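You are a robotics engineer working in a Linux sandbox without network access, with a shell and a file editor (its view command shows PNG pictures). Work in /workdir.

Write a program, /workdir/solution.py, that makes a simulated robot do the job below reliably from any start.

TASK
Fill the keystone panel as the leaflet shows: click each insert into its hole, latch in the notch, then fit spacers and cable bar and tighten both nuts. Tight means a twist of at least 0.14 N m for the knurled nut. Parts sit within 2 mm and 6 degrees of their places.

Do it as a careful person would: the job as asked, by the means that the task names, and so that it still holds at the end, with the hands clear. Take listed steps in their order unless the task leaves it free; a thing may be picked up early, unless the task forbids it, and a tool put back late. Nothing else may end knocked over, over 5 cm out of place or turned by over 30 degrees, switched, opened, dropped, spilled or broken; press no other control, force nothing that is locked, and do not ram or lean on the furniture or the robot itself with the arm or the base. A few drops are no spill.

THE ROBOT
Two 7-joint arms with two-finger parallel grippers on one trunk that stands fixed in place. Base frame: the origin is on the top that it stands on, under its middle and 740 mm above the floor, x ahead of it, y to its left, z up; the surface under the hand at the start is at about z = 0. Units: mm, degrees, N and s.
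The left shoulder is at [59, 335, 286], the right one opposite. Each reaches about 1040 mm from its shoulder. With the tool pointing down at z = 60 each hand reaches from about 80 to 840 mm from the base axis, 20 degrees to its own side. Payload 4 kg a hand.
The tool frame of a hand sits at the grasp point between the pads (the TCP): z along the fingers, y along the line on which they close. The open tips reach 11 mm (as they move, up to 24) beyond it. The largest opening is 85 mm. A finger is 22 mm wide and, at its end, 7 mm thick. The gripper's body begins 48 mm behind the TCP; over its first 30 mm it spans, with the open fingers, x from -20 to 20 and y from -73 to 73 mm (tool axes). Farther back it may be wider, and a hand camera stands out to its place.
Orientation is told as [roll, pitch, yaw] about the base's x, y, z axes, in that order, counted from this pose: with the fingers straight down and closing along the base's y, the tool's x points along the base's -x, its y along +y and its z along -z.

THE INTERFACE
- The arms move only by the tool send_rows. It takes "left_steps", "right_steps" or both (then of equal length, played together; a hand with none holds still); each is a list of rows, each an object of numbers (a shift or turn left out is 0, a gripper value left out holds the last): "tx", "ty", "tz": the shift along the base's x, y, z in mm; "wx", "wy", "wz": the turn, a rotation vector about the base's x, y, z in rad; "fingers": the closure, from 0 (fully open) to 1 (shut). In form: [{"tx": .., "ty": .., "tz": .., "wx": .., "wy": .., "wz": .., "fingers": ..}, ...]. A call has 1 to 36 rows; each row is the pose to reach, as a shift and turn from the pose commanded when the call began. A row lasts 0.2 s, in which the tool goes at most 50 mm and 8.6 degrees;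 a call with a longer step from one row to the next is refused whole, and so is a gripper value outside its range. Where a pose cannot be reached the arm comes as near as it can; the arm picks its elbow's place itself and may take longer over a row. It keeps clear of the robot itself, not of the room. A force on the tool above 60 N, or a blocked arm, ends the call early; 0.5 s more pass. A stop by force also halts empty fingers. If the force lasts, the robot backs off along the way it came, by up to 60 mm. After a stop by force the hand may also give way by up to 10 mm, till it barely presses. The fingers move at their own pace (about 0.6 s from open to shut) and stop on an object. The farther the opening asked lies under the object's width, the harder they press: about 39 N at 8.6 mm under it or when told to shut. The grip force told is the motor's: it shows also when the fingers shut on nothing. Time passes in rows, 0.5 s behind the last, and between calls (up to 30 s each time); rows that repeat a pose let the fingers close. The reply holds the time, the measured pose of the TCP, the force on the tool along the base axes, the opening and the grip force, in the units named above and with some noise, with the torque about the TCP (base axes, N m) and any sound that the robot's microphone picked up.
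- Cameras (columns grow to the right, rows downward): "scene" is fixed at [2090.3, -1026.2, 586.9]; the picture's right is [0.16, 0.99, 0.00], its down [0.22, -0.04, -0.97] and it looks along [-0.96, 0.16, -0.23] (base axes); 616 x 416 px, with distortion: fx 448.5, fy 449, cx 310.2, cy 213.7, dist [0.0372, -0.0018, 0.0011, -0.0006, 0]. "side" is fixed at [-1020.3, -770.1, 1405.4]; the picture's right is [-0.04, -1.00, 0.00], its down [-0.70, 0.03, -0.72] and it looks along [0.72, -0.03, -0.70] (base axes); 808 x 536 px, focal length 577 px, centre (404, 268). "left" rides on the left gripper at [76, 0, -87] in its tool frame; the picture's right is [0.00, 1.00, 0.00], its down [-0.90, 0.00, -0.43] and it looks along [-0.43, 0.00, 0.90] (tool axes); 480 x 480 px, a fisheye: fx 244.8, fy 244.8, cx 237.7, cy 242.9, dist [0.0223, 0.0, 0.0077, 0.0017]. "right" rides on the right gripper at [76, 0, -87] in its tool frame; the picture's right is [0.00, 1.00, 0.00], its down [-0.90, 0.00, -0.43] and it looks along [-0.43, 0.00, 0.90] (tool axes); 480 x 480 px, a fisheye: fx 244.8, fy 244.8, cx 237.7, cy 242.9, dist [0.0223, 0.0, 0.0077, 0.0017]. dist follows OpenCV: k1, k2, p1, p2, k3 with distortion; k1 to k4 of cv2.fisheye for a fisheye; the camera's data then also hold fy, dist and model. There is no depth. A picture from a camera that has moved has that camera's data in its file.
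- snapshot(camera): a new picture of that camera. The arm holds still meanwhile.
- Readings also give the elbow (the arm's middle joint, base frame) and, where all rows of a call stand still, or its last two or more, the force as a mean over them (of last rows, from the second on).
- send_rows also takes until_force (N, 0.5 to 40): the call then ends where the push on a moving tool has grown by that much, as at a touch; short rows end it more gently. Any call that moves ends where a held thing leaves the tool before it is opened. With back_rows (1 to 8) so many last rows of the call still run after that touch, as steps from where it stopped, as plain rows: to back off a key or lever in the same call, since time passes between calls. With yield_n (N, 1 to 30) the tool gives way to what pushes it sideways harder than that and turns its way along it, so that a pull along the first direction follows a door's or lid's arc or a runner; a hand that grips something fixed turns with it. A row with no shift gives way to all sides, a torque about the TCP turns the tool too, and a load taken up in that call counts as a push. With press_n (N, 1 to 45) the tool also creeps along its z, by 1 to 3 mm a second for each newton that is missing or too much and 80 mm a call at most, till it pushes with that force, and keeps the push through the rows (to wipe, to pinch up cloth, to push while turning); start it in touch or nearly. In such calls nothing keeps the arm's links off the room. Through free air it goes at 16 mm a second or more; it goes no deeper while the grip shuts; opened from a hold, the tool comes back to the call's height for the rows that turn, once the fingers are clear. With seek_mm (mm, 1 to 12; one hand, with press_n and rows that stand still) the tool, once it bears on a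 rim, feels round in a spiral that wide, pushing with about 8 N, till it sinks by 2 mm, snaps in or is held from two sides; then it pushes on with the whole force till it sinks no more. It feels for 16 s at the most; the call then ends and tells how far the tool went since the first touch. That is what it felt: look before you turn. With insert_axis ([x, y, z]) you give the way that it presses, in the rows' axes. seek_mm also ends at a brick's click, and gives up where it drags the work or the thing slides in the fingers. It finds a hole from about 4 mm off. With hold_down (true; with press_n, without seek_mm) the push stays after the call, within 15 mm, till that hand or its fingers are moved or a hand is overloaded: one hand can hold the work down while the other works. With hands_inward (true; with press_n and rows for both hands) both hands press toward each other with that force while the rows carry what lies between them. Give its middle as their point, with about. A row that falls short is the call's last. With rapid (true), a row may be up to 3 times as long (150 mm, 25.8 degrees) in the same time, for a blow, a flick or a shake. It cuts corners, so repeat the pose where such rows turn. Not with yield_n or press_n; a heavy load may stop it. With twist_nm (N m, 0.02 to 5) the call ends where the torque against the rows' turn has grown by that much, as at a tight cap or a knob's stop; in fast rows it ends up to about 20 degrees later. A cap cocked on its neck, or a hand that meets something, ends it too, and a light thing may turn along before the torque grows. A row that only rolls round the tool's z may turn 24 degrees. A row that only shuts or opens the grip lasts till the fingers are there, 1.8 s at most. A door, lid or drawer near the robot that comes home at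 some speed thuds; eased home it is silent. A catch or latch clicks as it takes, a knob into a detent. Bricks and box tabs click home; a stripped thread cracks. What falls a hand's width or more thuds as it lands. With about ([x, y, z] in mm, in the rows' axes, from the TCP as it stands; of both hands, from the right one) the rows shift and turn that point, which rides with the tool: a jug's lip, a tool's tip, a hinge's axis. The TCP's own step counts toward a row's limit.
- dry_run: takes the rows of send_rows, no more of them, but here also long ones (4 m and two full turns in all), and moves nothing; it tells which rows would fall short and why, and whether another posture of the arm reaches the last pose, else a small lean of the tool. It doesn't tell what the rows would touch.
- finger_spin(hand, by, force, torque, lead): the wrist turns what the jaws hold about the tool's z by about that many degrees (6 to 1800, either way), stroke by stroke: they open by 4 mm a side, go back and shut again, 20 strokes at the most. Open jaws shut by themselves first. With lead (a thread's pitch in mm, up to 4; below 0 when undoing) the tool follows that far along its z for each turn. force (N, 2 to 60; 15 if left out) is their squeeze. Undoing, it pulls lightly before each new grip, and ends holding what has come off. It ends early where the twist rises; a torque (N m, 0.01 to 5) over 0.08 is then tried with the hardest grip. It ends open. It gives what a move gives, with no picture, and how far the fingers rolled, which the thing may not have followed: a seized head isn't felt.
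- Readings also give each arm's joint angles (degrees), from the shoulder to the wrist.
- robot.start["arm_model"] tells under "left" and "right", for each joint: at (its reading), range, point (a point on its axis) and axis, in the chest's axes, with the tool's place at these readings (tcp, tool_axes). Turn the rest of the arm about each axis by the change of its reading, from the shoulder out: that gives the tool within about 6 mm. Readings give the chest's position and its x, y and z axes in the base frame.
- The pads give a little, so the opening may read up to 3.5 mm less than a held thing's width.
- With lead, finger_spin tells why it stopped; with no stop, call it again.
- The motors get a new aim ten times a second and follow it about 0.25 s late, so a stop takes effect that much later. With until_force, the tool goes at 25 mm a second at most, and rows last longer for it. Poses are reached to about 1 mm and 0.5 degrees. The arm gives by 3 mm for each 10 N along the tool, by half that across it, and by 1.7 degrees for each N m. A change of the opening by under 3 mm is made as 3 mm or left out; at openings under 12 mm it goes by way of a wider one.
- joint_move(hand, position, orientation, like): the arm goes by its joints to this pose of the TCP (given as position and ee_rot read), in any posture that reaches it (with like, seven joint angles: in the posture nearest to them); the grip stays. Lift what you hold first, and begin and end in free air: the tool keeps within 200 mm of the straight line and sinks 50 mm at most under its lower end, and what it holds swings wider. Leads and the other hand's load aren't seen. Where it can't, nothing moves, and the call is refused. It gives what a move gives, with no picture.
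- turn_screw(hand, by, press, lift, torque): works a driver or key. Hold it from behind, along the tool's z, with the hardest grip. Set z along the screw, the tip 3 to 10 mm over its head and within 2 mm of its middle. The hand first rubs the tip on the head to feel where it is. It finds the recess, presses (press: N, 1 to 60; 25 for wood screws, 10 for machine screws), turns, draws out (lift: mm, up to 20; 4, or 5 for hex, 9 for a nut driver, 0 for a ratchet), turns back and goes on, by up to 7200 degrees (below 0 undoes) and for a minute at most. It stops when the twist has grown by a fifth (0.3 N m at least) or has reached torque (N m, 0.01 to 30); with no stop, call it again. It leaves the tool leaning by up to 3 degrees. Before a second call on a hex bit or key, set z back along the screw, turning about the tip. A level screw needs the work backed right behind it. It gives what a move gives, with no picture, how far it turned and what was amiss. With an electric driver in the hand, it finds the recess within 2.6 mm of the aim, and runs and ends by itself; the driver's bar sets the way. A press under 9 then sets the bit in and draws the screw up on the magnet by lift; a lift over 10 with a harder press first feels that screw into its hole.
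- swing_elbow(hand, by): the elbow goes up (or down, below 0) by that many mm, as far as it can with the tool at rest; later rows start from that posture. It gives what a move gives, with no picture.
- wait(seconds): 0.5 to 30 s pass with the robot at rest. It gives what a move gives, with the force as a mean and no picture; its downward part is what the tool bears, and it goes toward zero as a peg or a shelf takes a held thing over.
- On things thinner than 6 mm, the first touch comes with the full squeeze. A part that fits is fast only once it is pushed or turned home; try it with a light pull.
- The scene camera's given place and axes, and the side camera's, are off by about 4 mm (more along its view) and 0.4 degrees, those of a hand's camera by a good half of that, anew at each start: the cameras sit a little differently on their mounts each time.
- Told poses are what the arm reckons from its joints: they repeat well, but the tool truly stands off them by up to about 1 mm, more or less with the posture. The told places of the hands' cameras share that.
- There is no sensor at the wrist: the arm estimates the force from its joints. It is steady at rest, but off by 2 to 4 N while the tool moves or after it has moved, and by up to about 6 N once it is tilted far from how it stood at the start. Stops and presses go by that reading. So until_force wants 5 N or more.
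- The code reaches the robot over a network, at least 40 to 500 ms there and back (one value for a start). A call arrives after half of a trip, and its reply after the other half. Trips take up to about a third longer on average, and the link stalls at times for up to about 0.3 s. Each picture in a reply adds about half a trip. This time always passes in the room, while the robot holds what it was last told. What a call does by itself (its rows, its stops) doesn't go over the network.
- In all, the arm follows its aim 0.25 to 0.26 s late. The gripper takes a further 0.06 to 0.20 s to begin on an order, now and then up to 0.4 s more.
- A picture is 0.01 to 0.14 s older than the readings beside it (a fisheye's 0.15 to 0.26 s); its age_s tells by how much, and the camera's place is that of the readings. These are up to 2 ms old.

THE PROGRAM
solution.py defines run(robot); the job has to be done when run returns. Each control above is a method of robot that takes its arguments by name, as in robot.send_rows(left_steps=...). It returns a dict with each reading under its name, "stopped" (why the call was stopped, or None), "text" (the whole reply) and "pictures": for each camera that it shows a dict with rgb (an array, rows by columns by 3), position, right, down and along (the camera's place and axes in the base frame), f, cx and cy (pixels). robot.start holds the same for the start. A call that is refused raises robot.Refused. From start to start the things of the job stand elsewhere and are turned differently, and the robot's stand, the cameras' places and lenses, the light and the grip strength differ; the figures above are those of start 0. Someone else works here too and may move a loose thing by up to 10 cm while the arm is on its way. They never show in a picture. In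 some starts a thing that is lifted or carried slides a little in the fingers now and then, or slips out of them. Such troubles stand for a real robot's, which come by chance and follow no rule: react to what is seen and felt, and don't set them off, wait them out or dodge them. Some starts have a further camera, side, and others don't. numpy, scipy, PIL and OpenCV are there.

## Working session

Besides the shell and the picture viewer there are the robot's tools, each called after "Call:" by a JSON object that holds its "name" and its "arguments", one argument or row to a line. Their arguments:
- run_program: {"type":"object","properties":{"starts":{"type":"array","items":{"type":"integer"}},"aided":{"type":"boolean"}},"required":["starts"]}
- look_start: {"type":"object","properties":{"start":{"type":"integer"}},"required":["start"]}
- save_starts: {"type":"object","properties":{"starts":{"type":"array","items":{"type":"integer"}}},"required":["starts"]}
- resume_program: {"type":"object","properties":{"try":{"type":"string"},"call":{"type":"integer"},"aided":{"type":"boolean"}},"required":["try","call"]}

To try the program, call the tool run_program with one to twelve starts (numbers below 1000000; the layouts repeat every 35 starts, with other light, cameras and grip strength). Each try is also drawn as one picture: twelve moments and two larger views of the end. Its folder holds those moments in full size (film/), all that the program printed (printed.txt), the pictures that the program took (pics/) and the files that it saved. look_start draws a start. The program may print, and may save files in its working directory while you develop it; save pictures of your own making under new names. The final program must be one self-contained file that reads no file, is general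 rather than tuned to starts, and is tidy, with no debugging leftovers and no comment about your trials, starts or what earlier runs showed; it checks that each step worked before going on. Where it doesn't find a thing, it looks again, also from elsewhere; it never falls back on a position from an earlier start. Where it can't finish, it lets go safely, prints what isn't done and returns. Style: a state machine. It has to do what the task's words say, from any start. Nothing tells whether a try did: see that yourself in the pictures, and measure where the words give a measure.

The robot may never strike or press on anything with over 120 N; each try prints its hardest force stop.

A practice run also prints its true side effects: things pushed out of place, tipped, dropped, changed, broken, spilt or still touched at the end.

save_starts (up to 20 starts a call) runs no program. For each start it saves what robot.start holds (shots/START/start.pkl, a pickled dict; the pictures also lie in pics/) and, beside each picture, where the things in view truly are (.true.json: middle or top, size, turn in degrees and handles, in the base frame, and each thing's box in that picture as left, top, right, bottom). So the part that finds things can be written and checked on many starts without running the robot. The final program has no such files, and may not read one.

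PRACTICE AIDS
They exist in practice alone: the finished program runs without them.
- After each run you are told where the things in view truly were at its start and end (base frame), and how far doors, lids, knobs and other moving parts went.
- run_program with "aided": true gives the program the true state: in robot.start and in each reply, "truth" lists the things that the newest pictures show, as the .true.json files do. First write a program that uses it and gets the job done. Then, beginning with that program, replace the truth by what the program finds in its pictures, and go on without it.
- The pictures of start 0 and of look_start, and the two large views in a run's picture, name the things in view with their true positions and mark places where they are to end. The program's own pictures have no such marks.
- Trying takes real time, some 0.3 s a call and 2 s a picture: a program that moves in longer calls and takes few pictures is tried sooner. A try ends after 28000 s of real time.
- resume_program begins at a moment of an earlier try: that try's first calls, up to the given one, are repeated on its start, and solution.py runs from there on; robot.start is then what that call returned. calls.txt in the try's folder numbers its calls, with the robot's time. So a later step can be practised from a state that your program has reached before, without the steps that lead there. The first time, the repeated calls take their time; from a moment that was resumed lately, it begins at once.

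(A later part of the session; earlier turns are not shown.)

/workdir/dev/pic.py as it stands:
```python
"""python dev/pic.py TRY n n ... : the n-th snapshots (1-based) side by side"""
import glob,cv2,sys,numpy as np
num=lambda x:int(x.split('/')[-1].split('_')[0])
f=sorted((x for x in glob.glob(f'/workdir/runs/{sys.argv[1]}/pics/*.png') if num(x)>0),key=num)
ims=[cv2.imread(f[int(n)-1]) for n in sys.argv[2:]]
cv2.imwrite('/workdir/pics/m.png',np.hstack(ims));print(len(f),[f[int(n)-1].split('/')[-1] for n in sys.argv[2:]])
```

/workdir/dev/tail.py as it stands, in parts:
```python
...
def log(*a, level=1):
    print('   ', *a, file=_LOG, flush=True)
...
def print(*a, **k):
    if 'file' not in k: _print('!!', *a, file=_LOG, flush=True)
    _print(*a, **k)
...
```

Call:
{"name": "run_program", "arguments": {
  "starts": [208,209,224,234,235,240,221,222,227,230,210,214]
}}

```text
start 208: the program ran to its end; ended at 1771 s after 1032 calls; force stops 0; side effects: none; picture: runs/043_start208/film.png
truly, at the start (base frame, mm): bar spacer middle [668.0, -145.0, 20.0], turned 104.0 degrees; bar spacer middle [784.0, -59.0, 6.0], turned -91.0 degrees; cable bar middle [470.0, 36.0, 26.0], turned 0.0 degrees; panel jack middle [655.0, -40.0, 23.0], turned -55.0 degrees; panel jack middle [282.0, 31.0, 23.0], turned 55.0 degrees; panel jack middle [330.0, -26.0, 31.0], turned 12.0 degrees; coax coupler middle [498.0, -26.0, 31.0], turned -5.0 degrees; panel jack middle [434.0, -151.0, 9.0], turned -11.0 degrees; panel jack middle [542.0, -176.0, 9.0], turned -82.0 degrees; panel jack middle [219.0, -42.0, 23.0], turned -108.0 degrees; blanking insert middle [161.0, -108.0, 9.0], turned 63.0 degrees; knurled nut middle [787.0, -100.0, 8.0], turned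 -131.0 degrees; knurled nut middle [730.0, -89.0, 22.0], turned -81.0 degrees; keystone panel leaflet middle [461.0, 193.0, 133.0], turned 5.0 degrees; panel work board middle [470.0, -38.0, 14.0], turned 0.0 degrees; keystone panel middle [470.0, -100.0, 41.0], turned 0.0 degrees
truly, at the end (base frame, mm): bar spacer middle [358.0, -100.0, 36.0], turned 123.0 degrees; bar spacer middle [582.0, -100.0, 36.0], turned 129.0 degrees; cable bar middle [471.0, -100.0, 59.0], turned 0.0 degrees; panel jack middle [386.0, -100.0, 32.0], turned -1.0 degrees; panel jack middle [410.0, -100.0, 32.0], turned -1.0 degrees; panel jack middle [434.0, -100.0, 32.0], turned 0.0 degrees; coax coupler middle [458.0, -100.0, 32.0], turned -1.0 degrees; panel jack middle [482.0, -100.0, 32.0], turned 0.0 degrees; panel jack middle [506.0, -100.0, 32.0], turned -1.0 degrees; panel jack middle [530.0, -101.0, 32.0], turned 0.0 degrees; blanking insert middle [554.0, -101.0, 26.0], turned 0.0 degrees; knurled nut middle [582.0, -101.0, 69.0], turned -121.0 degrees; knurled nut middle [358.0, -99.0, 69.0], turned -141.0 degrees; keystone panel middle [470.0, -100.0, 41.0], turned 0.0 degrees; panel work board middle [470.0, -38.0, 14.0], turned 0.0 degrees; keystone panel leaflet middle [461.0, 193.0, 133.0], turned 5.0 degrees
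SET_DOWN: the right arm was stopped: stopped in row 8 (right hand): the held thing left the tool; the commanded pose is now the measured one
ALIGN: the green jack slid in the fingers
The panel is filled and both nuts are tight.
calls 1032 pics 194 t 1770.4 cpu 84

start 209: the program ran to its end; ended at 1639 s after 901 calls; force stops 0; side effects: none; picture: runs/043_start209/film.png
truly, at the start (base frame, mm): bar spacer middle [631.0, 7.0, 34.0], turned -109.0 degrees; bar spacer middle [718.0, -190.0, 20.0], turned -83.0 degrees; cable bar middle [470.0, 36.0, 26.0], turned 0.0 degrees; panel jack middle [616.0, -210.0, 9.0], turned -23.0 degrees; panel jack middle [137.0, -95.0, 9.0], turned 62.0 degrees; panel jack middle [330.0, -26.0, 31.0], turned 12.0 degrees; coax coupler middle [498.0, -26.0, 31.0], turned -5.0 degrees; panel jack middle [197.0, -171.0, 9.0], turned 176.0 degrees; panel jack middle [667.0, -61.0, 23.0], turned 54.0 degrees; panel jack middle [537.0, -198.0, 9.0], turned -2.0 degrees; blanking insert middle [155.0, -55.0, 9.0], turned -105.0 degrees; knurled nut middle [774.0, -29.0, 8.0], turned 139.0 degrees; knurled nut middle [642.0, -147.0, 9.0], turned 149.0 degrees; keystone panel leaflet middle [431.0, 193.0, 133.0], turned 6.0 degrees; panel work board middle [470.0, -38.0, 14.0], turned 0.0 degrees; keystone panel middle [470.0, -100.0, 41.0], turned 0.0 degrees
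truly, at the end (base frame, mm): bar spacer middle [358.0, -99.0, 36.0], turned -109.0 degrees; bar spacer middle [581.0, -99.0, 36.0], turned -69.0 degrees; cable bar middle [470.0, -99.0, 59.0], turned 0.0 degrees; panel jack middle [386.0, -100.0, 32.0], turned 0.0 degrees; panel jack middle [410.0, -100.0, 32.0], turned 0.0 degrees; panel jack middle [434.0, -100.0, 32.0], turned 0.0 degrees; coax coupler middle [458.0, -100.0, 32.0], turned -1.0 degrees; panel jack middle [482.0, -100.0, 32.0], turned 0.0 degrees; panel jack middle [506.0, -100.0, 32.0], turned 0.0 degrees; panel jack middle [530.0, -100.0, 32.0], turned 0.0 degrees; blanking insert middle [554.0, -100.0, 26.0], turned 0.0 degrees; knurled nut middle [582.0, -100.0, 69.0], turned 88.0 degrees; knurled nut middle [358.0, -99.0, 69.0], turned 170.0 degrees; panel work board middle [470.0, -38.0, 14.0], turned 0.0 degrees; keystone panel middle [470.0, -100.0, 41.0], turned 0.0 degrees; keystone panel leaflet middle [431.0, 193.0, 133.0], turned 6.0 degrees
The panel is filled and both nuts are tight.
calls 901 pics 170 t 1638.5 cpu 67

start 224: the program ran to its end; ended at 2245 s after 1171 calls; force stops 0; side effects: none; picture: runs/043_start224/film.png
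truly, at the start (base frame, mm): bar spacer middle [261.0, -466.0, 20.0], turned 107.0 degrees; bar spacer middle [395.0, -517.0, 34.0], turned 134.0 degrees; cable bar middle [322.0, -201.0, 26.0], turned -45.0 degrees; panel jack middle [375.0, -550.0, 9.0], turned -25.0 degrees; panel jack middle [-16.0, -145.0, 9.0], turned 65.0 degrees; panel jack middle [179.0, -146.0, 31.0], turned -33.0 degrees; coax coupler middle [298.0, -265.0, 31.0], turned -50.0 degrees; panel jack middle [179.0, -45.0, 23.0], turned -104.0 degrees; panel jack middle [348.0, -510.0, 9.0], turned 165.0 degrees; panel jack middle [124.0, -279.0, 9.0], turned 120.0 degrees; blanking insert middle [216.0, -89.0, 23.0], turned -142.0 degrees; knurled nut middle [495.0, -457.0, 8.0], turned -52.0 degrees; knurled nut middle [333.0, -299.0, 22.0], turned 160.0 degrees; keystone panel leaflet middle [412.0, -79.0, 133.0], turned -44.0 degrees; keystone panel middle [226.0, -297.0, 41.0], turned -45.0 degrees; label feeder middle [516.0, -571.0, -133.0], turned -45.0 degrees
truly, at the end (base frame, mm): bar spacer middle [148.0, -218.0, 36.0], turned 167.0 degrees; bar spacer middle [306.0, -377.0, 36.0], turned 146.0 degrees; cable bar middle [227.0, -297.0, 59.0], turned -45.0 degrees; panel jack middle [167.0, -238.0, 32.0], turned -45.0 degrees; panel jack middle [184.0, -255.0, 32.0], turned -45.0 degrees; panel jack middle [201.0, -272.0, 33.0], turned -46.0 degrees; coax coupler middle [218.0, -289.0, 32.0], turned -45.0 degrees; panel jack middle [235.0, -306.0, 32.0], turned -45.0 degrees; panel jack middle [252.0, -323.0, 32.0], turned -45.0 degrees; panel jack middle [269.0, -340.0, 33.0], turned -45.0 degrees; blanking insert middle [286.0, -357.0, 26.0], turned -45.0 degrees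; knurled nut middle [306.0, -377.0, 69.0], turned -60.0 degrees; knurled nut middle [148.0, -218.0, 69.0], turned 133.0 degrees; panel work board middle [270.0, -253.0, 14.0], turned -45.0 degrees; keystone panel middle [227.0, -297.0, 41.0], turned -45.0 degrees; keystone panel leaflet middle [412.0, -79.0, 133.0], turned -44.0 degrees
The panel is filled and both nuts are tight.
calls 1171 pics 223 t 2245.0 cpu 99

start 234: the program ran to its end; ended at 1657 s after 1058 calls; force stops 0; side effects: none; picture: runs/043_start234/film.png
truly, at the start (base frame, mm): bar spacer middle [376.0, -570.0, 20.0], turned 57.0 degrees; bar spacer middle [433.0, -399.0, 34.0], turned -164.0 degrees; cable bar middle [393.0, -271.0, 26.0], turned -45.0 degrees; panel jack middle [513.0, -559.0, 23.0], turned -63.0 degrees; panel jack middle [39.0, -246.0, 9.0], turned -126.0 degrees; panel jack middle [250.0, -217.0, 31.0], turned -33.0 degrees; coax coupler middle [369.0, -335.0, 31.0], turned -50.0 degrees; panel jack middle [228.0, -118.0, 23.0], turned 159.0 degrees; panel jack middle [139.0, -213.0, 23.0], turned -71.0 degrees; panel jack middle [213.0, -176.0, 23.0], turned -176.0 degrees; blanking insert middle [312.0, -293.0, 23.0], turned 56.0 degrees; knurled nut middle [554.0, -601.0, 8.0], turned -103.0 degrees; knurled nut middle [557.0, -462.0, 22.0], turned -87.0 degrees; keystone panel leaflet middle [493.0, -149.0, 133.0], turned -50.0 degrees; keystone panel middle [297.0, -368.0, 41.0], turned -45.0 degrees; panel work board middle [341.0, -324.0, 14.0], turned -45.0 degrees
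truly, at the end (base frame, mm): bar spacer middle [377.0, -447.0, 36.0], turned 71.0 degrees; bar spacer middle [218.0, -289.0, 36.0], turned -164.0 degrees; cable bar middle [297.0, -368.0, 59.0], turned -45.0 degrees; panel jack middle [238.0, -308.0, 32.0], turned -45.0 degrees; panel jack middle [255.0, -326.0, 33.0], turned -45.0 degrees; panel jack middle [272.0, -343.0, 32.0], turned -46.0 degrees; coax coupler middle [289.0, -360.0, 32.0], turned -45.0 degrees; panel jack middle [306.0, -377.0, 32.0], turned -45.0 degrees; panel jack middle [322.0, -394.0, 32.0], turned -46.0 degrees; panel jack middle [339.0, -411.0, 32.0], turned -45.0 degrees; blanking insert middle [356.0, -428.0, 26.0], turned -45.0 degrees; knurled nut middle [376.0, -448.0, 69.0], turned -109.0 degrees; knurled nut middle [219.0, -288.0, 69.0], turned -29.0 degrees; keystone panel middle [297.0, -368.0, 41.0], turned -45.0 degrees; panel work board middle [341.0, -324.0, 14.0], turned -45.0 degrees; keystone panel leaflet middle [493.0, -149.0, 133.0], turned -50.0 degrees
The panel is filled and both nuts are tight.
calls 1058 pics 202 t 1656.8 cpu 79

start 235: the program ran to its end; ended at 1786 s after 1019 calls; force stops 0; side effects: none; picture: runs/043_start235/film.png
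truly, at the start (base frame, mm): bar spacer middle [400.0, -367.0, 34.0], turned -152.0 degrees; bar spacer middle [519.0, -523.0, 34.0], turned 133.0 degrees; cable bar middle [393.0, -271.0, 26.0], turned -45.0 degrees; panel jack middle [575.0, -440.0, 23.0], turned -36.0 degrees; panel jack middle [158.0, -111.0, 23.0], turned 21.0 degrees; panel jack middle [250.0, -217.0, 31.0], turned -33.0 degrees; coax coupler middle [369.0, -335.0, 31.0], turned -50.0 degrees; panel jack middle [150.0, -302.0, 17.0], turned -131.0 degrees; panel jack middle [544.0, -576.0, 10.0], turned -54.0 degrees; panel jack middle [54.0, -143.0, 9.0], turned 179.0 degrees; blanking insert middle [307.0, -296.0, 23.0], turned -61.0 degrees; knurled nut middle [523.0, -443.0, 22.0], turned 47.0 degrees; knurled nut middle [294.0, -518.0, 8.0], turned -66.0 degrees; keystone panel leaflet middle [488.0, -177.0, 133.0], turned -45.0 degrees; keystone panel middle [297.0, -368.0, 41.0], turned -45.0 degrees
truly, at the end (base frame, mm): bar spacer middle [219.0, -288.0, 36.0], turned -168.0 degrees; bar spacer middle [377.0, -448.0, 36.0], turned 134.0 degrees; cable bar middle [298.0, -368.0, 59.0], turned -45.0 degrees; panel jack middle [238.0, -309.0, 32.0], turned -45.0 degrees; panel jack middle [255.0, -326.0, 32.0], turned -45.0 degrees; panel jack middle [272.0, -343.0, 32.0], turned -45.0 degrees; coax coupler middle [289.0, -360.0, 32.0], turned -46.0 degrees; panel jack middle [306.0, -377.0, 32.0], turned -46.0 degrees; panel jack middle [322.0, -394.0, 32.0], turned -45.0 degrees; panel jack middle [339.0, -411.0, 32.0], turned -46.0 degrees; blanking insert middle [356.0, -428.0, 26.0], turned -45.0 degrees; knurled nut middle [376.0, -448.0, 69.0], turned 30.0 degrees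; knurled nut middle [219.0, -288.0, 69.0], turned -24.0 degrees; panel work board middle [341.0, -324.0, 14.0], turned -45.0 degrees; keystone panel middle [297.0, -368.0, 41.0], turned -45.0 degrees; keystone panel leaflet middle [488.0, -177.0, 133.0], turned -45.0 degrees
The panel is filled and both nuts are tight.
calls 1019 pics 206 t 1785.5 cpu 71

start 240: the program ran to its end; ended at 1687 s after 1000 calls; force stops 0; side effects: none; picture: runs/043_start240/film.png
truly, at the start (base frame, mm): bar spacer middle [586.0, -395.0, 34.0], turned 102.0 degrees; bar spacer middle [350.0, -486.0, 20.0], turned -135.0 degrees; cable bar middle [393.0, -201.0, 26.0], turned -45.0 degrees; panel jack middle [308.0, -381.0, 9.0], turned -48.0 degrees; panel jack middle [42.0, -142.0, 9.0], turned -112.0 degrees; panel jack middle [250.0, -146.0, 31.0], turned -33.0 degrees; coax coupler middle [369.0, -265.0, 31.0], turned -50.0 degrees; panel jack middle [90.0, -186.0, 9.0], turned -82.0 degrees; panel jack middle [399.0, -509.0, 9.0], turned 166.0 degrees; panel jack middle [78.0, -81.0, 17.0], turned 75.0 degrees; blanking insert middle [154.0, -91.0, 23.0], turned -85.0 degrees; knurled nut middle [418.0, -455.0, 22.0], turned -141.0 degrees; knurled nut middle [317.0, -464.0, 8.0], turned -6.0 degrees; keystone panel leaflet middle [501.0, -101.0, 133.0], turned -43.0 degrees; keystone panel middle [297.0, -297.0, 41.0], turned -45.0 degrees; panel work board middle [341.0, -253.0, 14.0], turned -45.0 degrees
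truly, at the end (base frame, mm): bar spacer middle [377.0, -377.0, 36.0], turned 102.0 degrees; bar spacer middle [218.0, -219.0, 36.0], turned -86.0 degrees; cable bar middle [296.0, -297.0, 59.0], turned -45.0 degrees; panel jack middle [237.0, -238.0, 33.0], turned -45.0 degrees; panel jack middle [254.0, -255.0, 32.0], turned -45.0 degrees; panel jack middle [271.0, -272.0, 32.0], turned -45.0 degrees; coax coupler middle [288.0, -289.0, 32.0], turned -45.0 degrees; panel jack middle [305.0, -306.0, 32.0], turned -45.0 degrees; panel jack middle [322.0, -323.0, 32.0], turned -45.0 degrees; panel jack middle [339.0, -340.0, 32.0], turned -45.0 degrees; blanking insert middle [356.0, -357.0, 26.0], turned -45.0 degrees; knurled nut middle [377.0, -376.0, 69.0], turned -162.0 degrees; knurled nut middle [218.0, -218.0, 69.0], turned 15.0 degrees; panel work board middle [341.0, -253.0, 14.0], turned -45.0 degrees; keystone panel middle [297.0, -297.0, 41.0], turned -45.0 degrees; keystone panel leaflet middle [501.0, -101.0, 133.0], turned -43.0 degrees
The panel is filled and both nuts are tight.
calls 1000 pics 197 t 1686.7 cpu 74

start 221: the program ran to its end; ended at 1752 s after 957 calls; force stops 0; side effects: none; picture: runs/043_start221/film.png
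truly, at the start (base frame, mm): bar spacer middle [586.0, -11.0, 34.0], turned 100.0 degrees; bar spacer middle [781.0, -27.0, 6.0], turned 96.0 degrees; cable bar middle [470.0, 36.0, 26.0], turned 0.0 degrees; panel jack middle [717.0, 43.0, 23.0], turned 49.0 degrees; panel jack middle [323.0, -170.0, 9.0], turned 11.0 degrees; panel jack middle [330.0, -26.0, 31.0], turned 12.0 degrees; coax coupler middle [498.0, -26.0, 31.0], turned -5.0 degrees; panel jack middle [211.0, -54.0, 23.0], turned -16.0 degrees; panel jack middle [517.0, -202.0, 9.0], turned -64.0 degrees; panel jack middle [172.0, -100.0, 18.0], turned -178.0 degrees; blanking insert middle [220.0, -96.0, 23.0], turned -22.0 degrees; knurled nut middle [633.0, -151.0, 8.0], turned -81.0 degrees; knurled nut middle [647.0, -3.0, 22.0], turned 28.0 degrees; keystone panel leaflet middle [463.0, 184.0, 133.0], turned -1.0 degrees; keystone panel middle [470.0, -100.0, 41.0], turned 0.0 degrees; panel work board middle [470.0, -38.0, 14.0], turned 0.0 degrees
truly, at the end (base frame, mm): bar spacer middle [358.0, -99.0, 36.0], turned 99.0 degrees; bar spacer middle [581.0, -101.0, 36.0], turned -68.0 degrees; cable bar middle [470.0, -100.0, 59.0], turned -1.0 degrees; panel jack middle [386.0, -100.0, 32.0], turned 0.0 degrees; panel jack middle [410.0, -100.0, 32.0], turned 0.0 degrees; panel jack middle [434.0, -100.0, 32.0], turned 0.0 degrees; coax coupler middle [458.0, -100.0, 32.0], turned 0.0 degrees; panel jack middle [482.0, -100.0, 32.0], turned 0.0 degrees; panel jack middle [506.0, -101.0, 32.0], turned 0.0 degrees; panel jack middle [530.0, -101.0, 32.0], turned 0.0 degrees; blanking insert middle [554.0, -101.0, 26.0], turned 0.0 degrees; knurled nut middle [358.0, -99.0, 69.0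], turned -85.0 degrees; knurled nut middle [582.0, -101.0, 69.0], turned 0.0 degrees; panel work board middle [470.0, -38.0, 14.0], turned 0.0 degrees; keystone panel middle [470.0, -100.0, 41.0], turned 0.0 degrees; keystone panel leaflet middle [463.0, 184.0, 133.0], turned -1.0 degrees
truly, parts that move: brown shipping carton back bottom flap turns from 90 (shut) to 0 (open) degrees: 0 at the start, 0 to 0 on the way, 0 at the end; brown shipping carton right bottom flap turns from 90 (shut) to 0 (open) degrees: -0 at the start, -0 to -0 on the way, -0 at the end; brown shipping carton front bottom flap turns from 90 (shut) to 0 (open) degrees: 0 at the start, 0 to 0 on the way, 0 at the end
PICK: the blanking insert has moved
The panel is filled and both nuts are tight.
calls 957 pics 184 t 1751.5 cpu 77

start 222: the program ran to its end; ended at 1585 s after 943 calls; force stops 0; side effects: none; picture: runs/043_start222/film.png
truly, at the start (base frame, mm): bar spacer middle [574.0, -151.0, 20.0], turned 127.0 degrees; bar spacer middle [779.0, -63.0, 20.0], turned -127.0 degrees; cable bar middle [470.0, 36.0, 26.0], turned 0.0 degrees; panel jack middle [725.0, -151.0, 17.0], turned -102.0 degrees; panel jack middle [429.0, -156.0, 14.0], turned -77.0 degrees; panel jack middle [330.0, -26.0, 31.0], turned 12.0 degrees; coax coupler middle [498.0, -26.0, 31.0], turned -5.0 degrees; panel jack middle [269.0, -165.0, 10.0], turned 26.0 degrees; panel jack middle [688.0, -166.0, 9.0], turned -85.0 degrees; panel jack middle [146.0, -129.0, 9.0], turned -28.0 degrees; blanking insert middle [375.0, -164.0, 9.0], turned 86.0 degrees; knurled nut middle [685.0, 24.0, 22.0], turned 143.0 degrees; knurled nut middle [571.0, -210.0, 8.0], turned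 -51.0 degrees; keystone panel leaflet middle [469.0, 197.0, 133.0], turned -2.0 degrees; panel work board middle [470.0, -38.0, 14.0], turned 0.0 degrees; keystone panel middle [470.0, -100.0, 41.0], turned 0.0 degrees
truly, at the end (base frame, mm): bar spacer middle [358.0, -100.0, 36.0], turned 141.0 degrees; bar spacer middle [583.0, -100.0, 36.0], turned -128.0 degrees; cable bar middle [471.0, -99.0, 59.0], turned 0.0 degrees; panel jack middle [387.0, -101.0, 32.0], turned 0.0 degrees; panel jack middle [410.0, -101.0, 32.0], turned 0.0 degrees; panel jack middle [435.0, -101.0, 32.0], turned 0.0 degrees; coax coupler middle [458.0, -101.0, 32.0], turned 0.0 degrees; panel jack middle [483.0, -101.0, 32.0], turned 0.0 degrees; panel jack middle [507.0, -100.0, 32.0], turned 1.0 degrees; panel jack middle [531.0, -100.0, 32.0], turned 1.0 degrees; blanking insert middle [554.0, -100.0, 26.0], turned 0.0 degrees; knurled nut middle [582.0, -100.0, 69.0], turned 110.0 degrees; knurled nut middle [358.0, -101.0, 69.0], turned -44.0 degrees; keystone panel middle [470.0, -100.0, 41.0], turned 0.0 degrees; panel work board middle [470.0, -38.0, 14.0], turned 0.0 degrees; keystone panel leaflet middle [469.0, 197.0, 133.0], turned -2.0 degrees
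PICK: the fingers did not close on the green jack as planned
The panel is filled and both nuts are tight.
calls 943 pics 194 t 1584.7 cpu 111

start 227: the program ran to its end; ended at 1738 s after 1161 calls; force stops 0; side effects: none; picture: runs/043_start227/film.png
truly, at the start (base frame, mm): bar spacer middle [329.0, -152.0, 20.0], turned 15.0 degrees; bar spacer middle [631.0, -174.0, 20.0], turned 154.0 degrees; cable bar middle [470.0, 36.0, 26.0], turned 0.0 degrees; panel jack middle [712.0, -203.0, 9.0], turned -2.0 degrees; panel jack middle [298.0, -190.0, 9.0], turned 135.0 degrees; panel jack middle [330.0, -26.0, 31.0], turned 12.0 degrees; coax coupler middle [498.0, -26.0, 31.0], turned -5.0 degrees; panel jack middle [145.0, -46.0, 9.0], turned -95.0 degrees; panel jack middle [638.0, -76.0, 23.0], turned -165.0 degrees; panel jack middle [726.0, -7.0, 23.0], turned -113.0 degrees; blanking insert middle [294.0, 12.0, 23.0], turned 173.0 degrees; knurled nut middle [807.0, -12.0, 8.0], turned 175.0 degrees; knurled nut middle [669.0, -31.0, 22.0], turned -115.0 degrees; keystone panel leaflet middle [462.0, 186.0, 133.0], turned 3.0 degrees; keystone panel middle [470.0, -100.0, 41.0], turned 0.0 degrees; panel work board middle [470.0, -38.0, 14.0], turned 0.0 degrees
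truly, at the end (base frame, mm): bar spacer middle [357.0, -99.0, 36.0], turned 15.0 degrees; bar spacer middle [582.0, -101.0, 36.0], turned 169.0 degrees; cable bar middle [470.0, -100.0, 59.0], turned -1.0 degrees; panel jack middle [386.0, -100.0, 33.0], turned 0.0 degrees; panel jack middle [410.0, -100.0, 32.0], turned 0.0 degrees; panel jack middle [434.0, -100.0, 32.0], turned 0.0 degrees; coax coupler middle [458.0, -100.0, 32.0], turned 0.0 degrees; panel jack middle [482.0, -100.0, 32.0], turned 0.0 degrees; panel jack middle [506.0, -100.0, 32.0], turned 0.0 degrees; panel jack middle [530.0, -100.0, 32.0], turned -1.0 degrees; blanking insert middle [554.0, -100.0, 26.0], turned 1.0 degrees; knurled nut middle [582.0, -100.0, 69.0], turned -159.0 degrees; knurled nut middle [358.0, -100.0, 69.0], turned -126.0 degrees; panel work board middle [470.0, -38.0, 14.0], turned 0.0 degrees; keystone panel middle [470.0, -100.0, 41.0], turned 0.0 degrees; keystone panel leaflet middle [462.0, 186.0, 133.0], turned 3.0 degrees
PICK: the blue jack has moved
PICK: the right arm was stopped as it rose: stopped in row 4 (right hand): the held thing left the tool; the commanded pose is now the measured one
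SET_DOWN: the right arm was stopped: stopped in row 21 (right hand): the held thing left the tool; the commanded pose is now the measured one
The cable bar may not be quite home.
The cable bar may not be quite home.
The cable bar may not be quite home.
Not done: cable bar (not confirmed)
calls 1161 pics 246 t 1738.1 cpu 104

start 230: the program ran to its end; ended at 1881 s after 1174 calls; force stops 0; side effects: none; picture: runs/043_start230/film.png
truly, at the start (base frame, mm): bar spacer middle [600.0, -182.0, 20.0], turned 77.0 degrees; bar spacer middle [757.0, -98.0, 34.0], turned 56.0 degrees; cable bar middle [470.0, 36.0, 26.0], turned 0.0 degrees; panel jack middle [426.0, -209.0, 9.0], turned -144.0 degrees; panel jack middle [154.0, -28.0, 9.0], turned -130.0 degrees; panel jack middle [330.0, -26.0, 31.0], turned 12.0 degrees; coax coupler middle [498.0, -26.0, 31.0], turned -5.0 degrees; panel jack middle [129.0, -98.0, 9.0], turned 141.0 degrees; panel jack middle [315.0, -92.0, 23.0], turned -57.0 degrees; panel jack middle [703.0, 36.0, 23.0], turned -42.0 degrees; blanking insert middle [204.0, -62.0, 23.0], turned 40.0 degrees; knurled nut middle [815.0, -81.0, 8.0], turned -108.0 degrees; knurled nut middle [678.0, -150.0, 8.0], turned 142.0 degrees; keystone panel leaflet middle [471.0, 189.0, 133.0], turned 3.0 degrees; panel work board middle [470.0, -38.0, 14.0], turned 0.0 degrees; keystone panel middle [470.0, -100.0, 41.0], turned 0.0 degrees
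truly, at the end (base frame, mm): bar spacer middle [358.0, -99.0, 36.0], turned 91.0 degrees; bar spacer middle [582.0, -101.0, 36.0], turned 69.0 degrees; cable bar middle [471.0, -100.0, 59.0], turned -1.0 degrees; panel jack middle [386.0, -100.0, 32.0], turned -1.0 degrees; panel jack middle [410.0, -100.0, 32.0], turned 0.0 degrees; panel jack middle [434.0, -100.0, 32.0], turned 0.0 degrees; coax coupler middle [458.0, -100.0, 32.0], turned 0.0 degrees; panel jack middle [482.0, -100.0, 32.0], turned 0.0 degrees; panel jack middle [506.0, -100.0, 32.0], turned 0.0 degrees; panel jack middle [530.0, -101.0, 32.0], turned 0.0 degrees; blanking insert middle [554.0, -101.0, 26.0], turned 0.0 degrees; knurled nut middle [582.0, -101.0, 69.0], turned -175.0 degrees; knurled nut middle [358.0, -99.0, 69.0], turned 136.0 degrees; panel work board middle [470.0, -38.0, 14.0], turned 0.0 degrees; keystone panel middle [470.0, -100.0, 41.0], turned 0.0 degrees; keystone panel leaflet middle [471.0, 189.0, 133.0], turned 3.0 degrees
PICK: the green jack has moved
ALIGN: the spacer slid in the fingers
ALIGN: the spacer slid in the fingers
ALIGN: the spacer slid in the fingers
ALIGN: the spacer slid in the fingers
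ALIGN: the right arm was stopped: stopped in row 5 (right hand): the held thing left the tool; the commanded pose is now the measured one
The panel is filled and both nuts are tight.
calls 1174 pics 228 t 1880.8 cpu 98

start 210: the program ran to its end; ended at 2093 s after 1010 calls; force stops 0; side effects: none; picture: runs/043_start210/film.png
truly, at the start (base frame, mm): bar spacer middle [295.0, -22.0, 34.0], turned 97.0 degrees; bar spacer middle [521.0, -56.0, 34.0], turned -178.0 degrees; cable bar middle [370.0, 36.0, 26.0], turned 0.0 degrees; panel jack middle [542.0, 37.0, 23.0], turned -103.0 degrees; panel jack middle [178.0, -194.0, 9.0], turned -28.0 degrees; panel jack middle [230.0, -26.0, 31.0], turned 12.0 degrees; coax coupler middle [398.0, -26.0, 31.0], turned -5.0 degrees; panel jack middle [55.0, -123.0, 9.0], turned -136.0 degrees; panel jack middle [606.0, -100.0, 23.0], turned -150.0 degrees; panel jack middle [173.0, 0.0, 23.0], turned 107.0 degrees; blanking insert middle [310.0, -154.0, 9.0], turned -54.0 degrees; knurled nut middle [491.0, -186.0, 8.0], turned 101.0 degrees; knurled nut middle [527.0, -25.0, 22.0], turned 179.0 degrees; keystone panel leaflet middle [357.0, 178.0, 133.0], turned -1.0 degrees; keystone panel middle [370.0, -100.0, 41.0], turned 0.0 degrees; panel work board middle [370.0, -38.0, 14.0], turned 0.0 degrees
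truly, at the end (base frame, mm): bar spacer middle [257.0, -99.0, 36.0], turned 83.0 degrees; bar spacer middle [481.0, -101.0, 36.0], turned -180.0 degrees; cable bar middle [369.0, -100.0, 59.0], turned 0.0 degrees; panel jack middle [286.0, -100.0, 32.0], turned 0.0 degrees; panel jack middle [310.0, -100.0, 32.0], turned -1.0 degrees; panel jack middle [333.0, -100.0, 32.0], turned -1.0 degrees; coax coupler middle [358.0, -100.0, 32.0], turned 0.0 degrees; panel jack middle [382.0, -100.0, 32.0], turned 0.0 degrees; panel jack middle [406.0, -101.0, 32.0], turned -1.0 degrees; panel jack middle [430.0, -101.0, 32.0], turned 0.0 degrees; blanking insert middle [454.0, -101.0, 26.0], turned 0.0 degrees; knurled nut middle [258.0, -100.0, 69.0], turned 108.0 degrees; knurled nut middle [482.0, -101.0, 69.0], turned 159.0 degrees; panel work board middle [370.0, -38.0, 14.0], turned 0.0 degrees; keystone panel middle [370.0, -100.0, 41.0], turned 0.0 degrees; keystone panel leaflet middle [357.0, 178.0, 133.0], turned -1.0 degrees
The panel is filled and both nuts are tight.
calls 1010 pics 193 t 2092.3 cpu 90

start 214: the program ran to its end; ended at 1932 s after 1263 calls; force stops 0; side effects: none; picture: runs/043_start214/film.png
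truly, at the start (base frame, mm): bar spacer middle [551.0, -200.0, 20.0], turned 29.0 degrees; bar spacer middle [606.0, -159.0, 6.0], turned -177.0 degrees; cable bar middle [420.0, 36.0, 26.0], turned 0.0 degrees; panel jack middle [760.0, -58.0, 9.0], turned 19.0 degrees; panel jack middle [260.0, 42.0, 23.0], turned 16.0 degrees; panel jack middle [280.0, -26.0, 31.0], turned 12.0 degrees; coax coupler middle [448.0, -26.0, 31.0], turned -5.0 degrees; panel jack middle [143.0, -89.0, 23.0], turned 80.0 degrees; panel jack middle [630.0, 10.0, 23.0], turned 92.0 degrees; panel jack middle [197.0, -149.0, 17.0], turned -90.0 degrees; blanking insert middle [179.0, -197.0, 9.0], turned -49.0 degrees; knurled nut middle [699.0, -188.0, 8.0], turned -169.0 degrees; knurled nut middle [770.0, -19.0, 8.0], turned -61.0 degrees; keystone panel leaflet middle [391.0, 197.0, 133.0], turned 5.0 degrees; keystone panel middle [420.0, -100.0, 41.0], turned 0.0 degrees; panel work board middle [420.0, -38.0, 14.0], turned 0.0 degrees
truly, at the end (base frame, mm): bar spacer middle [307.0, -99.0, 36.0], turned 60.0 degrees; bar spacer middle [531.0, -100.0, 36.0], turned -134.0 degrees; cable bar middle [420.0, -100.0, 59.0], turned 0.0 degrees; panel jack middle [336.0, -100.0, 32.0], turned -1.0 degrees; panel jack middle [360.0, -100.0, 33.0], turned -1.0 degrees; panel jack middle [384.0, -100.0, 32.0], turned 0.0 degrees; coax coupler middle [408.0, -100.0, 32.0], turned 0.0 degrees; panel jack middle [432.0, -100.0, 32.0], turned 0.0 degrees; panel jack middle [456.0, -100.0, 32.0], turned 0.0 degrees; panel jack middle [480.0, -101.0, 32.0], turned 0.0 degrees; blanking insert middle [504.0, -101.0, 26.0], turned 0.0 degrees; knurled nut middle [308.0, -99.0, 69.0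], turned -164.0 degrees; knurled nut middle [532.0, -101.0, 69.0], turned -36.0 degrees; panel work board middle [420.0, -38.0, 14.0], turned 0.0 degrees; keystone panel middle [420.0, -100.0, 41.0], turned 0.0 degrees; keystone panel leaflet middle [391.0, 197.0, 133.0], turned 5.0 degrees
SET_DOWN: something is in the way of the green jack
LOCATE: the orange jack is not where it was last seen
ALIGN: the right arm was stopped: stopped in row 7 (right hand): the held thing left the tool; the commanded pose is now the measured one
ALIGN: the blanking insert slid in the fingers
ALIGN: the nut slid in the fingers
The panel is filled and both nuts are tight.
calls 1263 pics 251 t 1931.5 cpu 116
```

```bash
cd /workdir; grep -c HOOK runs/043_*/log.txt | tr '\n' ' '; echo; echo == 227; grep -v "claim\|found\|elbow" runs/043_start227/log.txt | grep -A8 "^CHECK cable" | cut -c1-170 | head -50; echo == 230; grep -v "claim\|found\|elbow" runs/043_start230/log.txt | grep -B9 "slid in" | grep -v "^PLAN\|^LOC" | cut -c1-170
```

```text
runs/043_start208/log.txt:0 runs/043_start209/log.txt:0 runs/043_start210/log.txt:0 runs/043_start214/log.txt:0 runs/043_start221/log.txt:0 runs/043_start222/log.txt:0 runs/043_start224/log.txt:0 runs/043_start227/log.txt:4 runs/043_start230/log.txt:0 runs/043_start234/log.txt:0 runs/043_start235/log.txt:4 runs/043_start240/log.txt:0 
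== 227
CHECK cable bar call 981 pic 204 t 1211.3 cpu 96 right J[ 38  34  14  98 -10  50 -19]
    panel [ 0.22 -0.72  0.02] 0.14 [  0.41 295.  ]
    check [ 1.1 -1.3 62.1] tilt 2 yaw 0 e 0.55 f 0.41 lead inf 3.2 1.7
    panel [ 0.23 -0.78  0.03] 0.17 [  0.42 369.  ]
    check [ 1.2 -1.5 64.6] tilt 1 yaw 0 e 0.49 f 0.40 lead inf 5.6 1.0
    panel [ 0.46 -0.63  0.01] 0.13 [  0.43 518.  ]
    check [ 1.1 -1.3 60.9] tilt 1 yaw 0 e 0.40 f 0.47 lead inf 2.2 0.7
!! The cable bar may not be quite home.
LOCATE cable bar call 993 pic 208 t 1224.4 cpu 97 right J[28 43  0 85 10 61 41]
--
CHECK cable bar call 1014 pic 213 t 1243.7 cpu 97 right J[ 40  34  16  98 -12  50 -18]
    panel [ 0.2  -0.97  0.04] 0.05 [  0.4 296. ]
    check [ 1.1 -1.3 62.1] tilt 1 yaw -0 e 0.56 f 0.42 lead inf 3.2 1.2
    panel [ 0.23 -0.87  0.02] -0.01 [  0.43 371.  ]
    check [ 1.2 -1.3 61.7] tilt 1 yaw -0 e 0.47 f 0.43 lead inf 2.9 1.1
    panel [ 0.36 -0.87  0.03] -0.02 [  0.44 521.  ]
    check [ 1.2 -1.3 61.5] tilt 1 yaw -0 e 0.44 f 0.48 lead inf 2.6 1.0
!! The cable bar may not be quite home.
LOCATE cable bar call 1026 pic 217 t 1256.6 cpu 98 right J[29 43  0 86 10 60 41]
--
CHECK cable bar call 1046 pic 222 t 1275.1 cpu 98 right J[ 40  34  17  98 -12  50 -18]
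    panel [ 0.21 -0.93  0.02] 0.12 [  0.42 299.  ]
    check [ 1.2 -1.6 62.1] tilt 1 yaw -0 e 0.55 f 0.42 lead inf 3.3 1.4
    panel [ 0.22 -0.78 -0.  ] 0.05 [  0.43 372.  ]
    check [ 1.1 -1.5 61.1] tilt 1 yaw 0 e 0.46 f 0.44 lead inf 2.4 1.0
    panel [ 0.38 -0.72  0.02] 0.02 [  0.44 521.  ]
    check [ 1.  -1.6 60.8] tilt 1 yaw 0 e 0.45 f 0.49 lead inf 2.1 0.7
!! The cable bar may not be quite home.
CHOOSE cable bar call 1058 pic 226 t 1287.9 cpu 99 right J[30 42  2 86  8 60 42]
== 230
    sighting [286.8   1.9  35. ] tilt 0 yaw -31 e 0.58 f 1.09 lead 664
    move right out 0 pick [ 753. -100.   62.  195.    7.] place [ 578. -102.   63.  195.    7.] w 14 o 26 c 2.1
PICK spacer call 750 pic 144 t 1019.0 cpu 74 right J[18 66  0 34  1 73 -4]
    last look [ 0.22 -0.04 -0.17] 1.33 0.66
    grip 13.9 14 [ 0.04 -0.02 -0.  ]
    in hand d [ 0.25  0.18 -0.01] rot [ 0.07 -0.24  0.05] e [ 0.64 24.6 ]
ALIGN spacer call 757 pic 146 t 1026.4 cpu 74 right J[18 66  0 34  1 73 -4]
    in hand d [1.81 0.04 0.51] rot [0.02 2.82 0.  ] e [ 0.6 24.6]
!! ALIGN: the spacer slid in the fingers
--
    sighting [287.    2.3  34.7] tilt 0 yaw -0 e 0.61 f 1.18 lead 741
    move right out 0 pick [753. -99.  62. 195.   7.] place [ 578. -102.   63.  195.    7.] w 14 o 26 c 2.1
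PICK spacer call 782 pic 150 t 1059.7 cpu 75 right J[18 66 -2 34  3 73 -4]
    last look [-0.03 -0.03  0.02] 1.36 0.7
    grip 13.9 14 [-0.21 -0.06  0.31]
    in hand d [ 0.26  0.1  -0.01] rot [ 0.01 -0.28  0.01] e [ 0.67 25.2 ]
ALIGN spacer call 789 pic 152 t 1067.3 cpu 75 right J[18 65 -2 36  2 72 -4]
    in hand d [1.9  0.02 0.57] rot [-0.02  2.95 -0.  ] e [ 0.56 26.2 ]
!! ALIGN: the spacer slid in the fingers
--
    sighting [287.2   3.   35.7] tilt 0 yaw -40 e 0.51 f 1.09 lead 610
    move right out 0 pick [754. -99.  63. 195.   7.] place [ 578. -102.   63.  195.    7.] w 14 o 26 c 2.1
PICK spacer call 814 pic 156 t 1100.8 cpu 76 right J[18 66 -3 33  3 74 -5]
    last look [ 0.23 -0.42 -0.22] 1.28 0.62
    grip 13.9 14 [ 0.33 -0.44 -0.25]
    in hand d [ 0.02  0.16 -0.01] rot [ 0.07 -0.39  0.05] e [ 0.63 23.6 ]
ALIGN spacer call 821 pic 158 t 1108.5 cpu 76 right J[18 66 -3 33  3 74 -5]
    in hand d [1.96 0.05 0.55] rot [-0.02  3.17 -0.  ] e [ 0.52 24.6 ]
!! ALIGN: the spacer slid in the fingers
--
    sighting [286.9   2.1  34.7] tilt 0 yaw -9 e 0.68 f 1.16 lead 712
    move right out 0 pick [ 753. -100.   62.  195.    7.] place [ 578. -102.   63.  195.    7.] w 14 o 26 c 2.1
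PICK spacer call 846 pic 162 t 1142.1 cpu 77 right J[17 66 -4 34  4 73 -4]
    last look [ 0.01 -0.19 -0.08] 1.38 0.69
    grip 13.9 14 [ 0.74 -0.43  0.28]
    in hand d [ 0.41  0.19 -0.  ] rot [ 0.08 -0.15  0.05] e [ 0.65 23.6 ]
ALIGN spacer call 853 pic 164 t 1149.7 cpu 77 right J[18 66 -4 34  4 73 -4]
    in hand d [1.25 0.1  0.4 ] rot [0.   1.94 0.  ] e [ 0.55 24.6 ]
!! ALIGN: the spacer slid in the fingers
```

```bash
cd /workdir; for s in 214 222 221; do echo == $s; grep -v "claim\|found\|elbow" runs/043_start$s/log.txt | grep -B7 "^!! \(SET_DOWN: some\|LOCATE\|PICK\)" | cut -c1-170; done; echo; for d in runs/043_*; do grep -v "claim\|found\|elbow" $d/log.txt | awk -v d=${d##*start} '/^CLICK|^PRESS/{printf "\n%s %s %-8s",d,$1,$2; on=1; next} /^[A-Z]/{on=0} on&&/entered/{printf " e %s/%s",$2,$3} on&&/HOOK/{printf " HOOK %s",$4} on&&/sought/{printf " SEEK %s",$2} on&&/pushed/{printf " | %s %s %s",$2,$3,($4=="snap"?"snap":"")}'; done > /tmp/clicks.txt; wc -l < /tmp/clicks.txt; grep -c snap /tmp/clicks.txt; grep "|.*|.*|\|PRESS\|SEEK\|HOOK" /tmp/clicks.txt
```

```text
== 214
PLAN green jack call 194 pic 41 t 254.6 cpu 29 right J[ 37  49 -26  90  27  72   2]
    move right out 1 pick [370. -18.  41. 345. -40.] place [379. -25.  42. 345.  50.] w 20 o 34 c 3.9
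PICK green jack call 199 pic 41 t 263.2 cpu 30 right J[ 53  45 -28 119  81  61  23]
    last look [-0.13 -0.22 -0.18] 1.28 0.42
    grip 20.0 20.0 [0.53 0.24 0.51]
SET_DOWN green jack call 205 pic 42 t 269.3 cpu 30 right J[ 53  46 -27 118  80  61  23]
    set down 28.5 -0.4
!! SET_DOWN: something is in the way of the green jack
--
    pushed -0.6 26.9 snap [-5.  -4.8]
CHECK coax coupler call 393 pic 78 t 504.8 cpu 52 right J[ 53  34  28 110 -24  41 -11]
    panel [0.22 0.13 0.07] -0.18 [  0.53 436.  ]
    check [-11.9  -0.   33.1] tilt 0 yaw -0 e 0.36 f 0.44 lead inf 1.0 0.3
CHOOSE coax coupler call 399 pic 80 t 510.3 cpu 52 right J[ 50  31  16 116  -5  45  28]
LOCATE orange jack call 399 pic 80 t 510.3 cpu 52 right J[ 50  31  16 116  -5  45  28]
    sighting [-288.5   13.9   17.2] tilt 153 yaw 54 e 0.02 f -1.10 lead 42
!! LOCATE: the orange jack is not where it was last seen
== 222
LOCATE green jack call 163 pic 34 t 235.7 cpu 33 right J[ 43  30   1 118   0  44   4]
    sighting [-40.6 -55.7  15.6] tilt 73 yaw -78 e 0.55 f 1.39 lead 153
PLAN green jack call 172 pic 37 t 244.9 cpu 35 right J[ 38  38   2 112  18  52  26]
    move right out 2 pick [ 438. -168.   32.  125.  -40.] place [430. -28.  44.  90. -12.] w 34 o 44 c 9.1
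PICK green jack call 177 pic 37 t 257.9 cpu 38 right J[  9  49  15  97 -44  71 -23]
    last look [ 0.14 -0.14 -0.32] 1.37 0.49
    grip 24.8 34.0 [-0.03 -0.64 -0.21]
!! PICK: the fingers did not close on the green jack as planned
== 221
    set down 1.8 2.9
LOCATE blanking insert call 612 pic 114 t 932.8 cpu 56 right J[ 32  55 -12  64  15  76  14]
    sighting [40.2 78.1 22.8] tilt 90 yaw -82 e 0.61 f 1.28 lead 173
PLAN blanking insert call 621 pic 117 t 942.0 cpu 57 right J[ 32  43   2  94 -16  50 -50]
    move right out 1 pick [498. -15.  42. 329. -35.] place [689. -63.  39. 270.  55.] w 20 o 34 c 4.7
PICK blanking insert call 626 pic 117 t 953.3 cpu 58 right J[ 46  48 -14  95  60  55  49]
    last look -1.5 0.0
!! PICK: the blanking insert has moved

105
96
208 CLICK blanking e 1.9/8.1 SEEK 7.4 | 1.3 19.0  | 1.3 22.0  | 0.4 28.4 snap
209 CLICK yellow   e 2.7/-0.7 | 4.5 17.3  | 3.9 21.1  | -0.2 27.4 snap
209 CLICK purple   e 2.5/5.8 | 4.5 17.6  | 4.0 20.7  | -0.1 27.9 snap
209 CLICK blanking e 2.4/5.9 | 6.5 17.6  | 6.5 22.2  | -0.7 25.5 snap
210 CLICK blanking e 5.8/-1.8 | 1.7 17.7  | 1.7 22.1  | 1.5 28.1  | -0.2 36.0 snap
210 CLICK coax     e 6.4/-1.3 | 1.5 19.2  | 1.4 23.2  | 0.5 28.0 snap
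214 CLICK coax     e 2.4/0.3 | 6.6 18.1  | 6.6 20.1  | -0.6 26.9 snap
214 CLICK red      e 3.1/7.1 | 4.2 16.9  | 3.5 22.0  | 0.0 28.0 snap
214 CLICK blanking e 5.7/0.1 | 2.2 17.8  | 2.1 22.4  | 2.0 27.3  | 0.3 35.3 snap
221 CLICK yellow   e 2.7/0.6 | 5.4 16.1  | 4.6 22.1  | 0.6 26.6 snap
221 CLICK coax     e 6.3/0.0 | 1.9 18.5  | 1.8 22.0  | 1.0 27.7 snap
221 CLICK blanking e 5.6/0.2 | 1.9 18.1  | 1.8 22.8  | 1.6 27.2  | -0.3 36.2 snap
222 CLICK blanking e 5.3/1.7 | 2.3 18.1  | 2.2 21.7  | 0.8 26.5 snap
224 CLICK yellow   e 2.0/2.3 e 2.0/9.4 SEEK 4.3 | 4.6 17.5  | 3.7 21.7  | 0.7 25.2 snap
224 CLICK coax     e 5.9/0.1 | 2.0 17.9  | 1.9 21.4  | 0.8 26.8 snap
224 CLICK orange   e 1.5/7.0 SEEK 4.3 | 4.7 17.6  | 0.8 20.2 snap
227 CLICK green    HOOK 8.2
227 CLICK coax     HOOK 6.8
227 CLICK coax     | 2.1 17.7  | 2.0 23.0  | 1.2 26.7 snap
227 CLICK red      HOOK 7.3
227 CLICK blanking HOOK 7.5
227 CLICK blanking | 1.0 19.0  | 0.9 22.2  | -0.4 28.2 snap
234 CLICK green    e 3.2/3.9 | 3.4 15.8  | 2.7 20.8  | -1.3 26.3 snap
234 CLICK coax     e 5.9/1.8 | 2.8 17.0  | 2.6 22.0  | 1.4 26.6 snap
235 CLICK blanking HOOK 5.9
235 CLICK blue     e 2.3/5.8 | 5.1 15.3  | 3.6 20.5  | -0.2 27.1 snap
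235 CLICK green    HOOK 7.9
235 CLICK green    e 2.4/5.6 | 4.6 16.3  | 3.3 21.0  | 0.8 23.9  | -2.8 33.2 
235 PRESS green    | 1.4 17.6  | 1.4 22.5  | 1.3 28.3  | -0.9 36.1 snap
235 CLICK coax     HOOK 7.2
235 CLICK red      HOOK 7.4
240 CLICK blue     e 1.9/6.7 SEEK 4.5 | 4.4 19.1  | 4.0 21.8  | 0.6 27.6 snap
240 CLICK coax     e 6.4/0.6 | 2.3 18.4  | 2.2 22.2  | 1.1 25.9 snap
```

```bash
cd /workdir; awk '$1>=751 && $1<=770' runs/043_start230/detail.txt | cut -c1-200; grep -v "claim\|found\|elbow" runs/043_start230/log.txt | grep -A60 "^ALIGN spacer call 853" | grep "move\|in hand\|!!\|grip" | cut -c1-150;  python dev/pic.py 043_start230 146 147; python - <<'EOF'
import glob,re,numpy as np
out={}
for d in glob.glob('runs/04[13]_*'):
    if d[-3:] in('192','195'): continue
    st='';pan=None
    for l in open(d+'/log.txt'):
        if l[:1].isupper(): st=' '.join(l.split()[:2]); first=True
        m=re.match(r'\s+check \[(.*?)\].* e (\S+) f (\S+) lead inf (\S+) (\S+)',l)
        if m and first:
            first=False; k=st.split()[1]; k='jack' if k in 'blue green yellow orange red purple'.split() else k
            z=float(m[1].split()[2])-dict(jack=32,coax=32,blanking=26,spacer=36,cable=59,nut=69.5)[k]
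            out.setdefault(k,[]).append((z,float(m[2]),float(m[4]),float(m[5])))
for k,v in out.items():
    v=np.array(v);print(k,len(v),'dz',np.percentile(v[:,0],[0,5,50,95,100]).round(1),'e',np.percentile(v[:,1],[0,5,50]).round(2),'off',np.percentile(v[:,2],[50,95,100]).round(1),'ang',np.percentile(v[:,3],[50,95,100]).round(1))
EOF
```

```text
752 send_rows right 7 {'tx': 0.06, 'ty': -0.08, 'tz': -31.3} {'until_force': 9.0} [753.5, -100.1, 65.6] [1.9, 0.3, 2.4] 26.5 None 
753 send_rows right 3 {'tx': -0.04, 'ty': 0.22, 'tz': -3.4} {'until_force': 9.0} [753.6, -99.9, 62.4] [1.2, 0.0, 2.2] 26.5 None 
754 send_rows right 1 {'fingers': 0.94} {} [753.5, -99.9, 62.3] [0.4, -0.1, 2.2] 13.9 None 
755 send_rows right 1 {'fingers': 1.0} {} [753.5, -99.9, 62.2] [0.4, -0.1, 2.1] 13.9 None 
757 send_rows right 5 {'tz': 34.94} {} [753.4, -99.6, 98.0] [1.4, -1.4, 0.5] 13.9 None 
759 send_rows right 9 {'tx': -174.97, 'ty': -2.15, 'tz': 47.36} {} [578.7, -101.5, 144.4] [1.8, -0.5, 0.1] 13.9 None 
760 send_rows right 4 {'tx': -0.52, 'ty': -0.13, 'tz': -17.08} {'until_force': 9.0} [577.8, -102.1, 127.1] [0.8, -0.7, 0.2] 13.9 None 
761 send_rows right 3 {'tx': 0.38, 'ty': 0.47, 'tz': -3.78} {'until_force': 9.0} [578.2, -101.2, 123.7] [1.5, 0.0, 1.2] 13.9 None 
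763 wait right 1 {} {'seconds': 0.5} [578.2, -101.3, 124.0] [1.5, 0.0, 1.3] 13.9 None 
764 send_rows right 3 {'tz': 21.36} {} [578.5, -101.2, 145.9] [0.5, 1.4, 0.3] 13.9 None 
766 send_rows right 9 {'tx': 174.74, 'ty': 1.37, 'tz': -48.76} {} [752.9, -100.1, 96.5] [1.4, -1.6, 0.3] 13.9 None 
767 send_rows right 7 {'tx': 0.56, 'ty': 0.22, 'tz': -30.8} {'until_force': 7} [753.5, -99.8, 65.3] [2.3, 0.9, 1.9] 13.9 None 
768 send_rows right 3 {'tx': -0.04, 'ty': -0.08, 'tz': -3.6} {'until_force': 7} [754.0, -99.8, 62.2] [2.3, 0.8, 2.0] 13.9 None 
769 send_rows right 1 {'fingers': 0.69} {} [753.8, -99.8, 61.7] [2.3, 0.8, 1.3] 25.8 None 
770 send_rows right 6 {'tz': 44.94} {} [753.9, -99.9, 107.3] [1.5, 0.3, 0.5] 25.8 None 
    in hand d [1.25 0.1  0.4 ] rot [0.   1.94 0.  ] e [ 0.55 24.6 ]
!! ALIGN: the spacer slid in the fingers
    move right out 0 pick [753. -99.  62. 195.   7.] place [ 578. -102.   63.  195.    7.] w 14 o 26 c 2.1
    grip 13.9 14 [-0.12  0.33  0.52]
    in hand d [-0.04  0.12 -0.  ] rot [ 0.03 -0.15  0.02] e [ 0.6 25.6]
!! ALIGN: the right arm was stopped: stopped in row 5 (right hand): the held thing left the tool; the commanded pose is now the measured one
    move right out 2 pick [739. -84.  42. 214.   8.] place [631. -47.  42. 135.   8.] w 14 o 26 c 4.9
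    grip 12.9 14.0 [-0.17  0.84  0.62]
    move right out 1 pick [616. -31.  42. 315. -35.] place [649. -64.  54. 270.  54.] w 14 o 26 c 3.8
    grip 13.3 14.0 [ 0.37 -0.6   0.12]
    move right out 0 pick [650. -44.  61. 210.   0.] place [ 581. -101.   62.  210.    0.] w 14 o 26 c 0.2
    grip 13.9 14 [ 0.43 -0.12 -0.29]
    in hand d [-0.11  0.22  0.  ] rot [ 0.03 -0.41  0.  ] e [ 0.7 24.2]
    in hand d [0.24 0.08 0.09] rot [0.01 0.21 0.  ] e [ 0.65 24.2 ]
228 ['813_right.png', '819_right.png']
jack 132 dz [-0.3  0.   0.6  1.7  2.9] e [0.41 0.46 0.56] off [0.7 1.7 2.9] ang [1.8 3.1 4.2]
coax 22 dz [0.1 0.2 0.8 2.  2.2] e [0.36 0.38 0.41] off [0.8 1.8 2.1] ang [0.8 1.6 1.9]
blanking 22 dz [0.  0.4 1.1 1.7 1.8] e [0.5  0.51 0.54] off [1.2 1.6 1.8] ang [3.2 4.4 6. ]
spacer 44 dz [-1.5 -0.4  0.2  1.3  1.4] e [0.49 0.51 0.58] off [0.6 1.5 2.3] ang [0.2 0.6 0.7]
cable 24 dz [-1.3 -0.6  0.8  3.1  5.2] e [0.51 0.53 0.6 ] off [1.2 3.3 5.3] ang [0.6 1.7 1.9]
nut 44 dz [-0.5 -0.4  0.5  1.2  1.2] e [0.47 0.5  0.56] off [0.6 1.1 1.2] ang [0.3 0.5 0.7]
```

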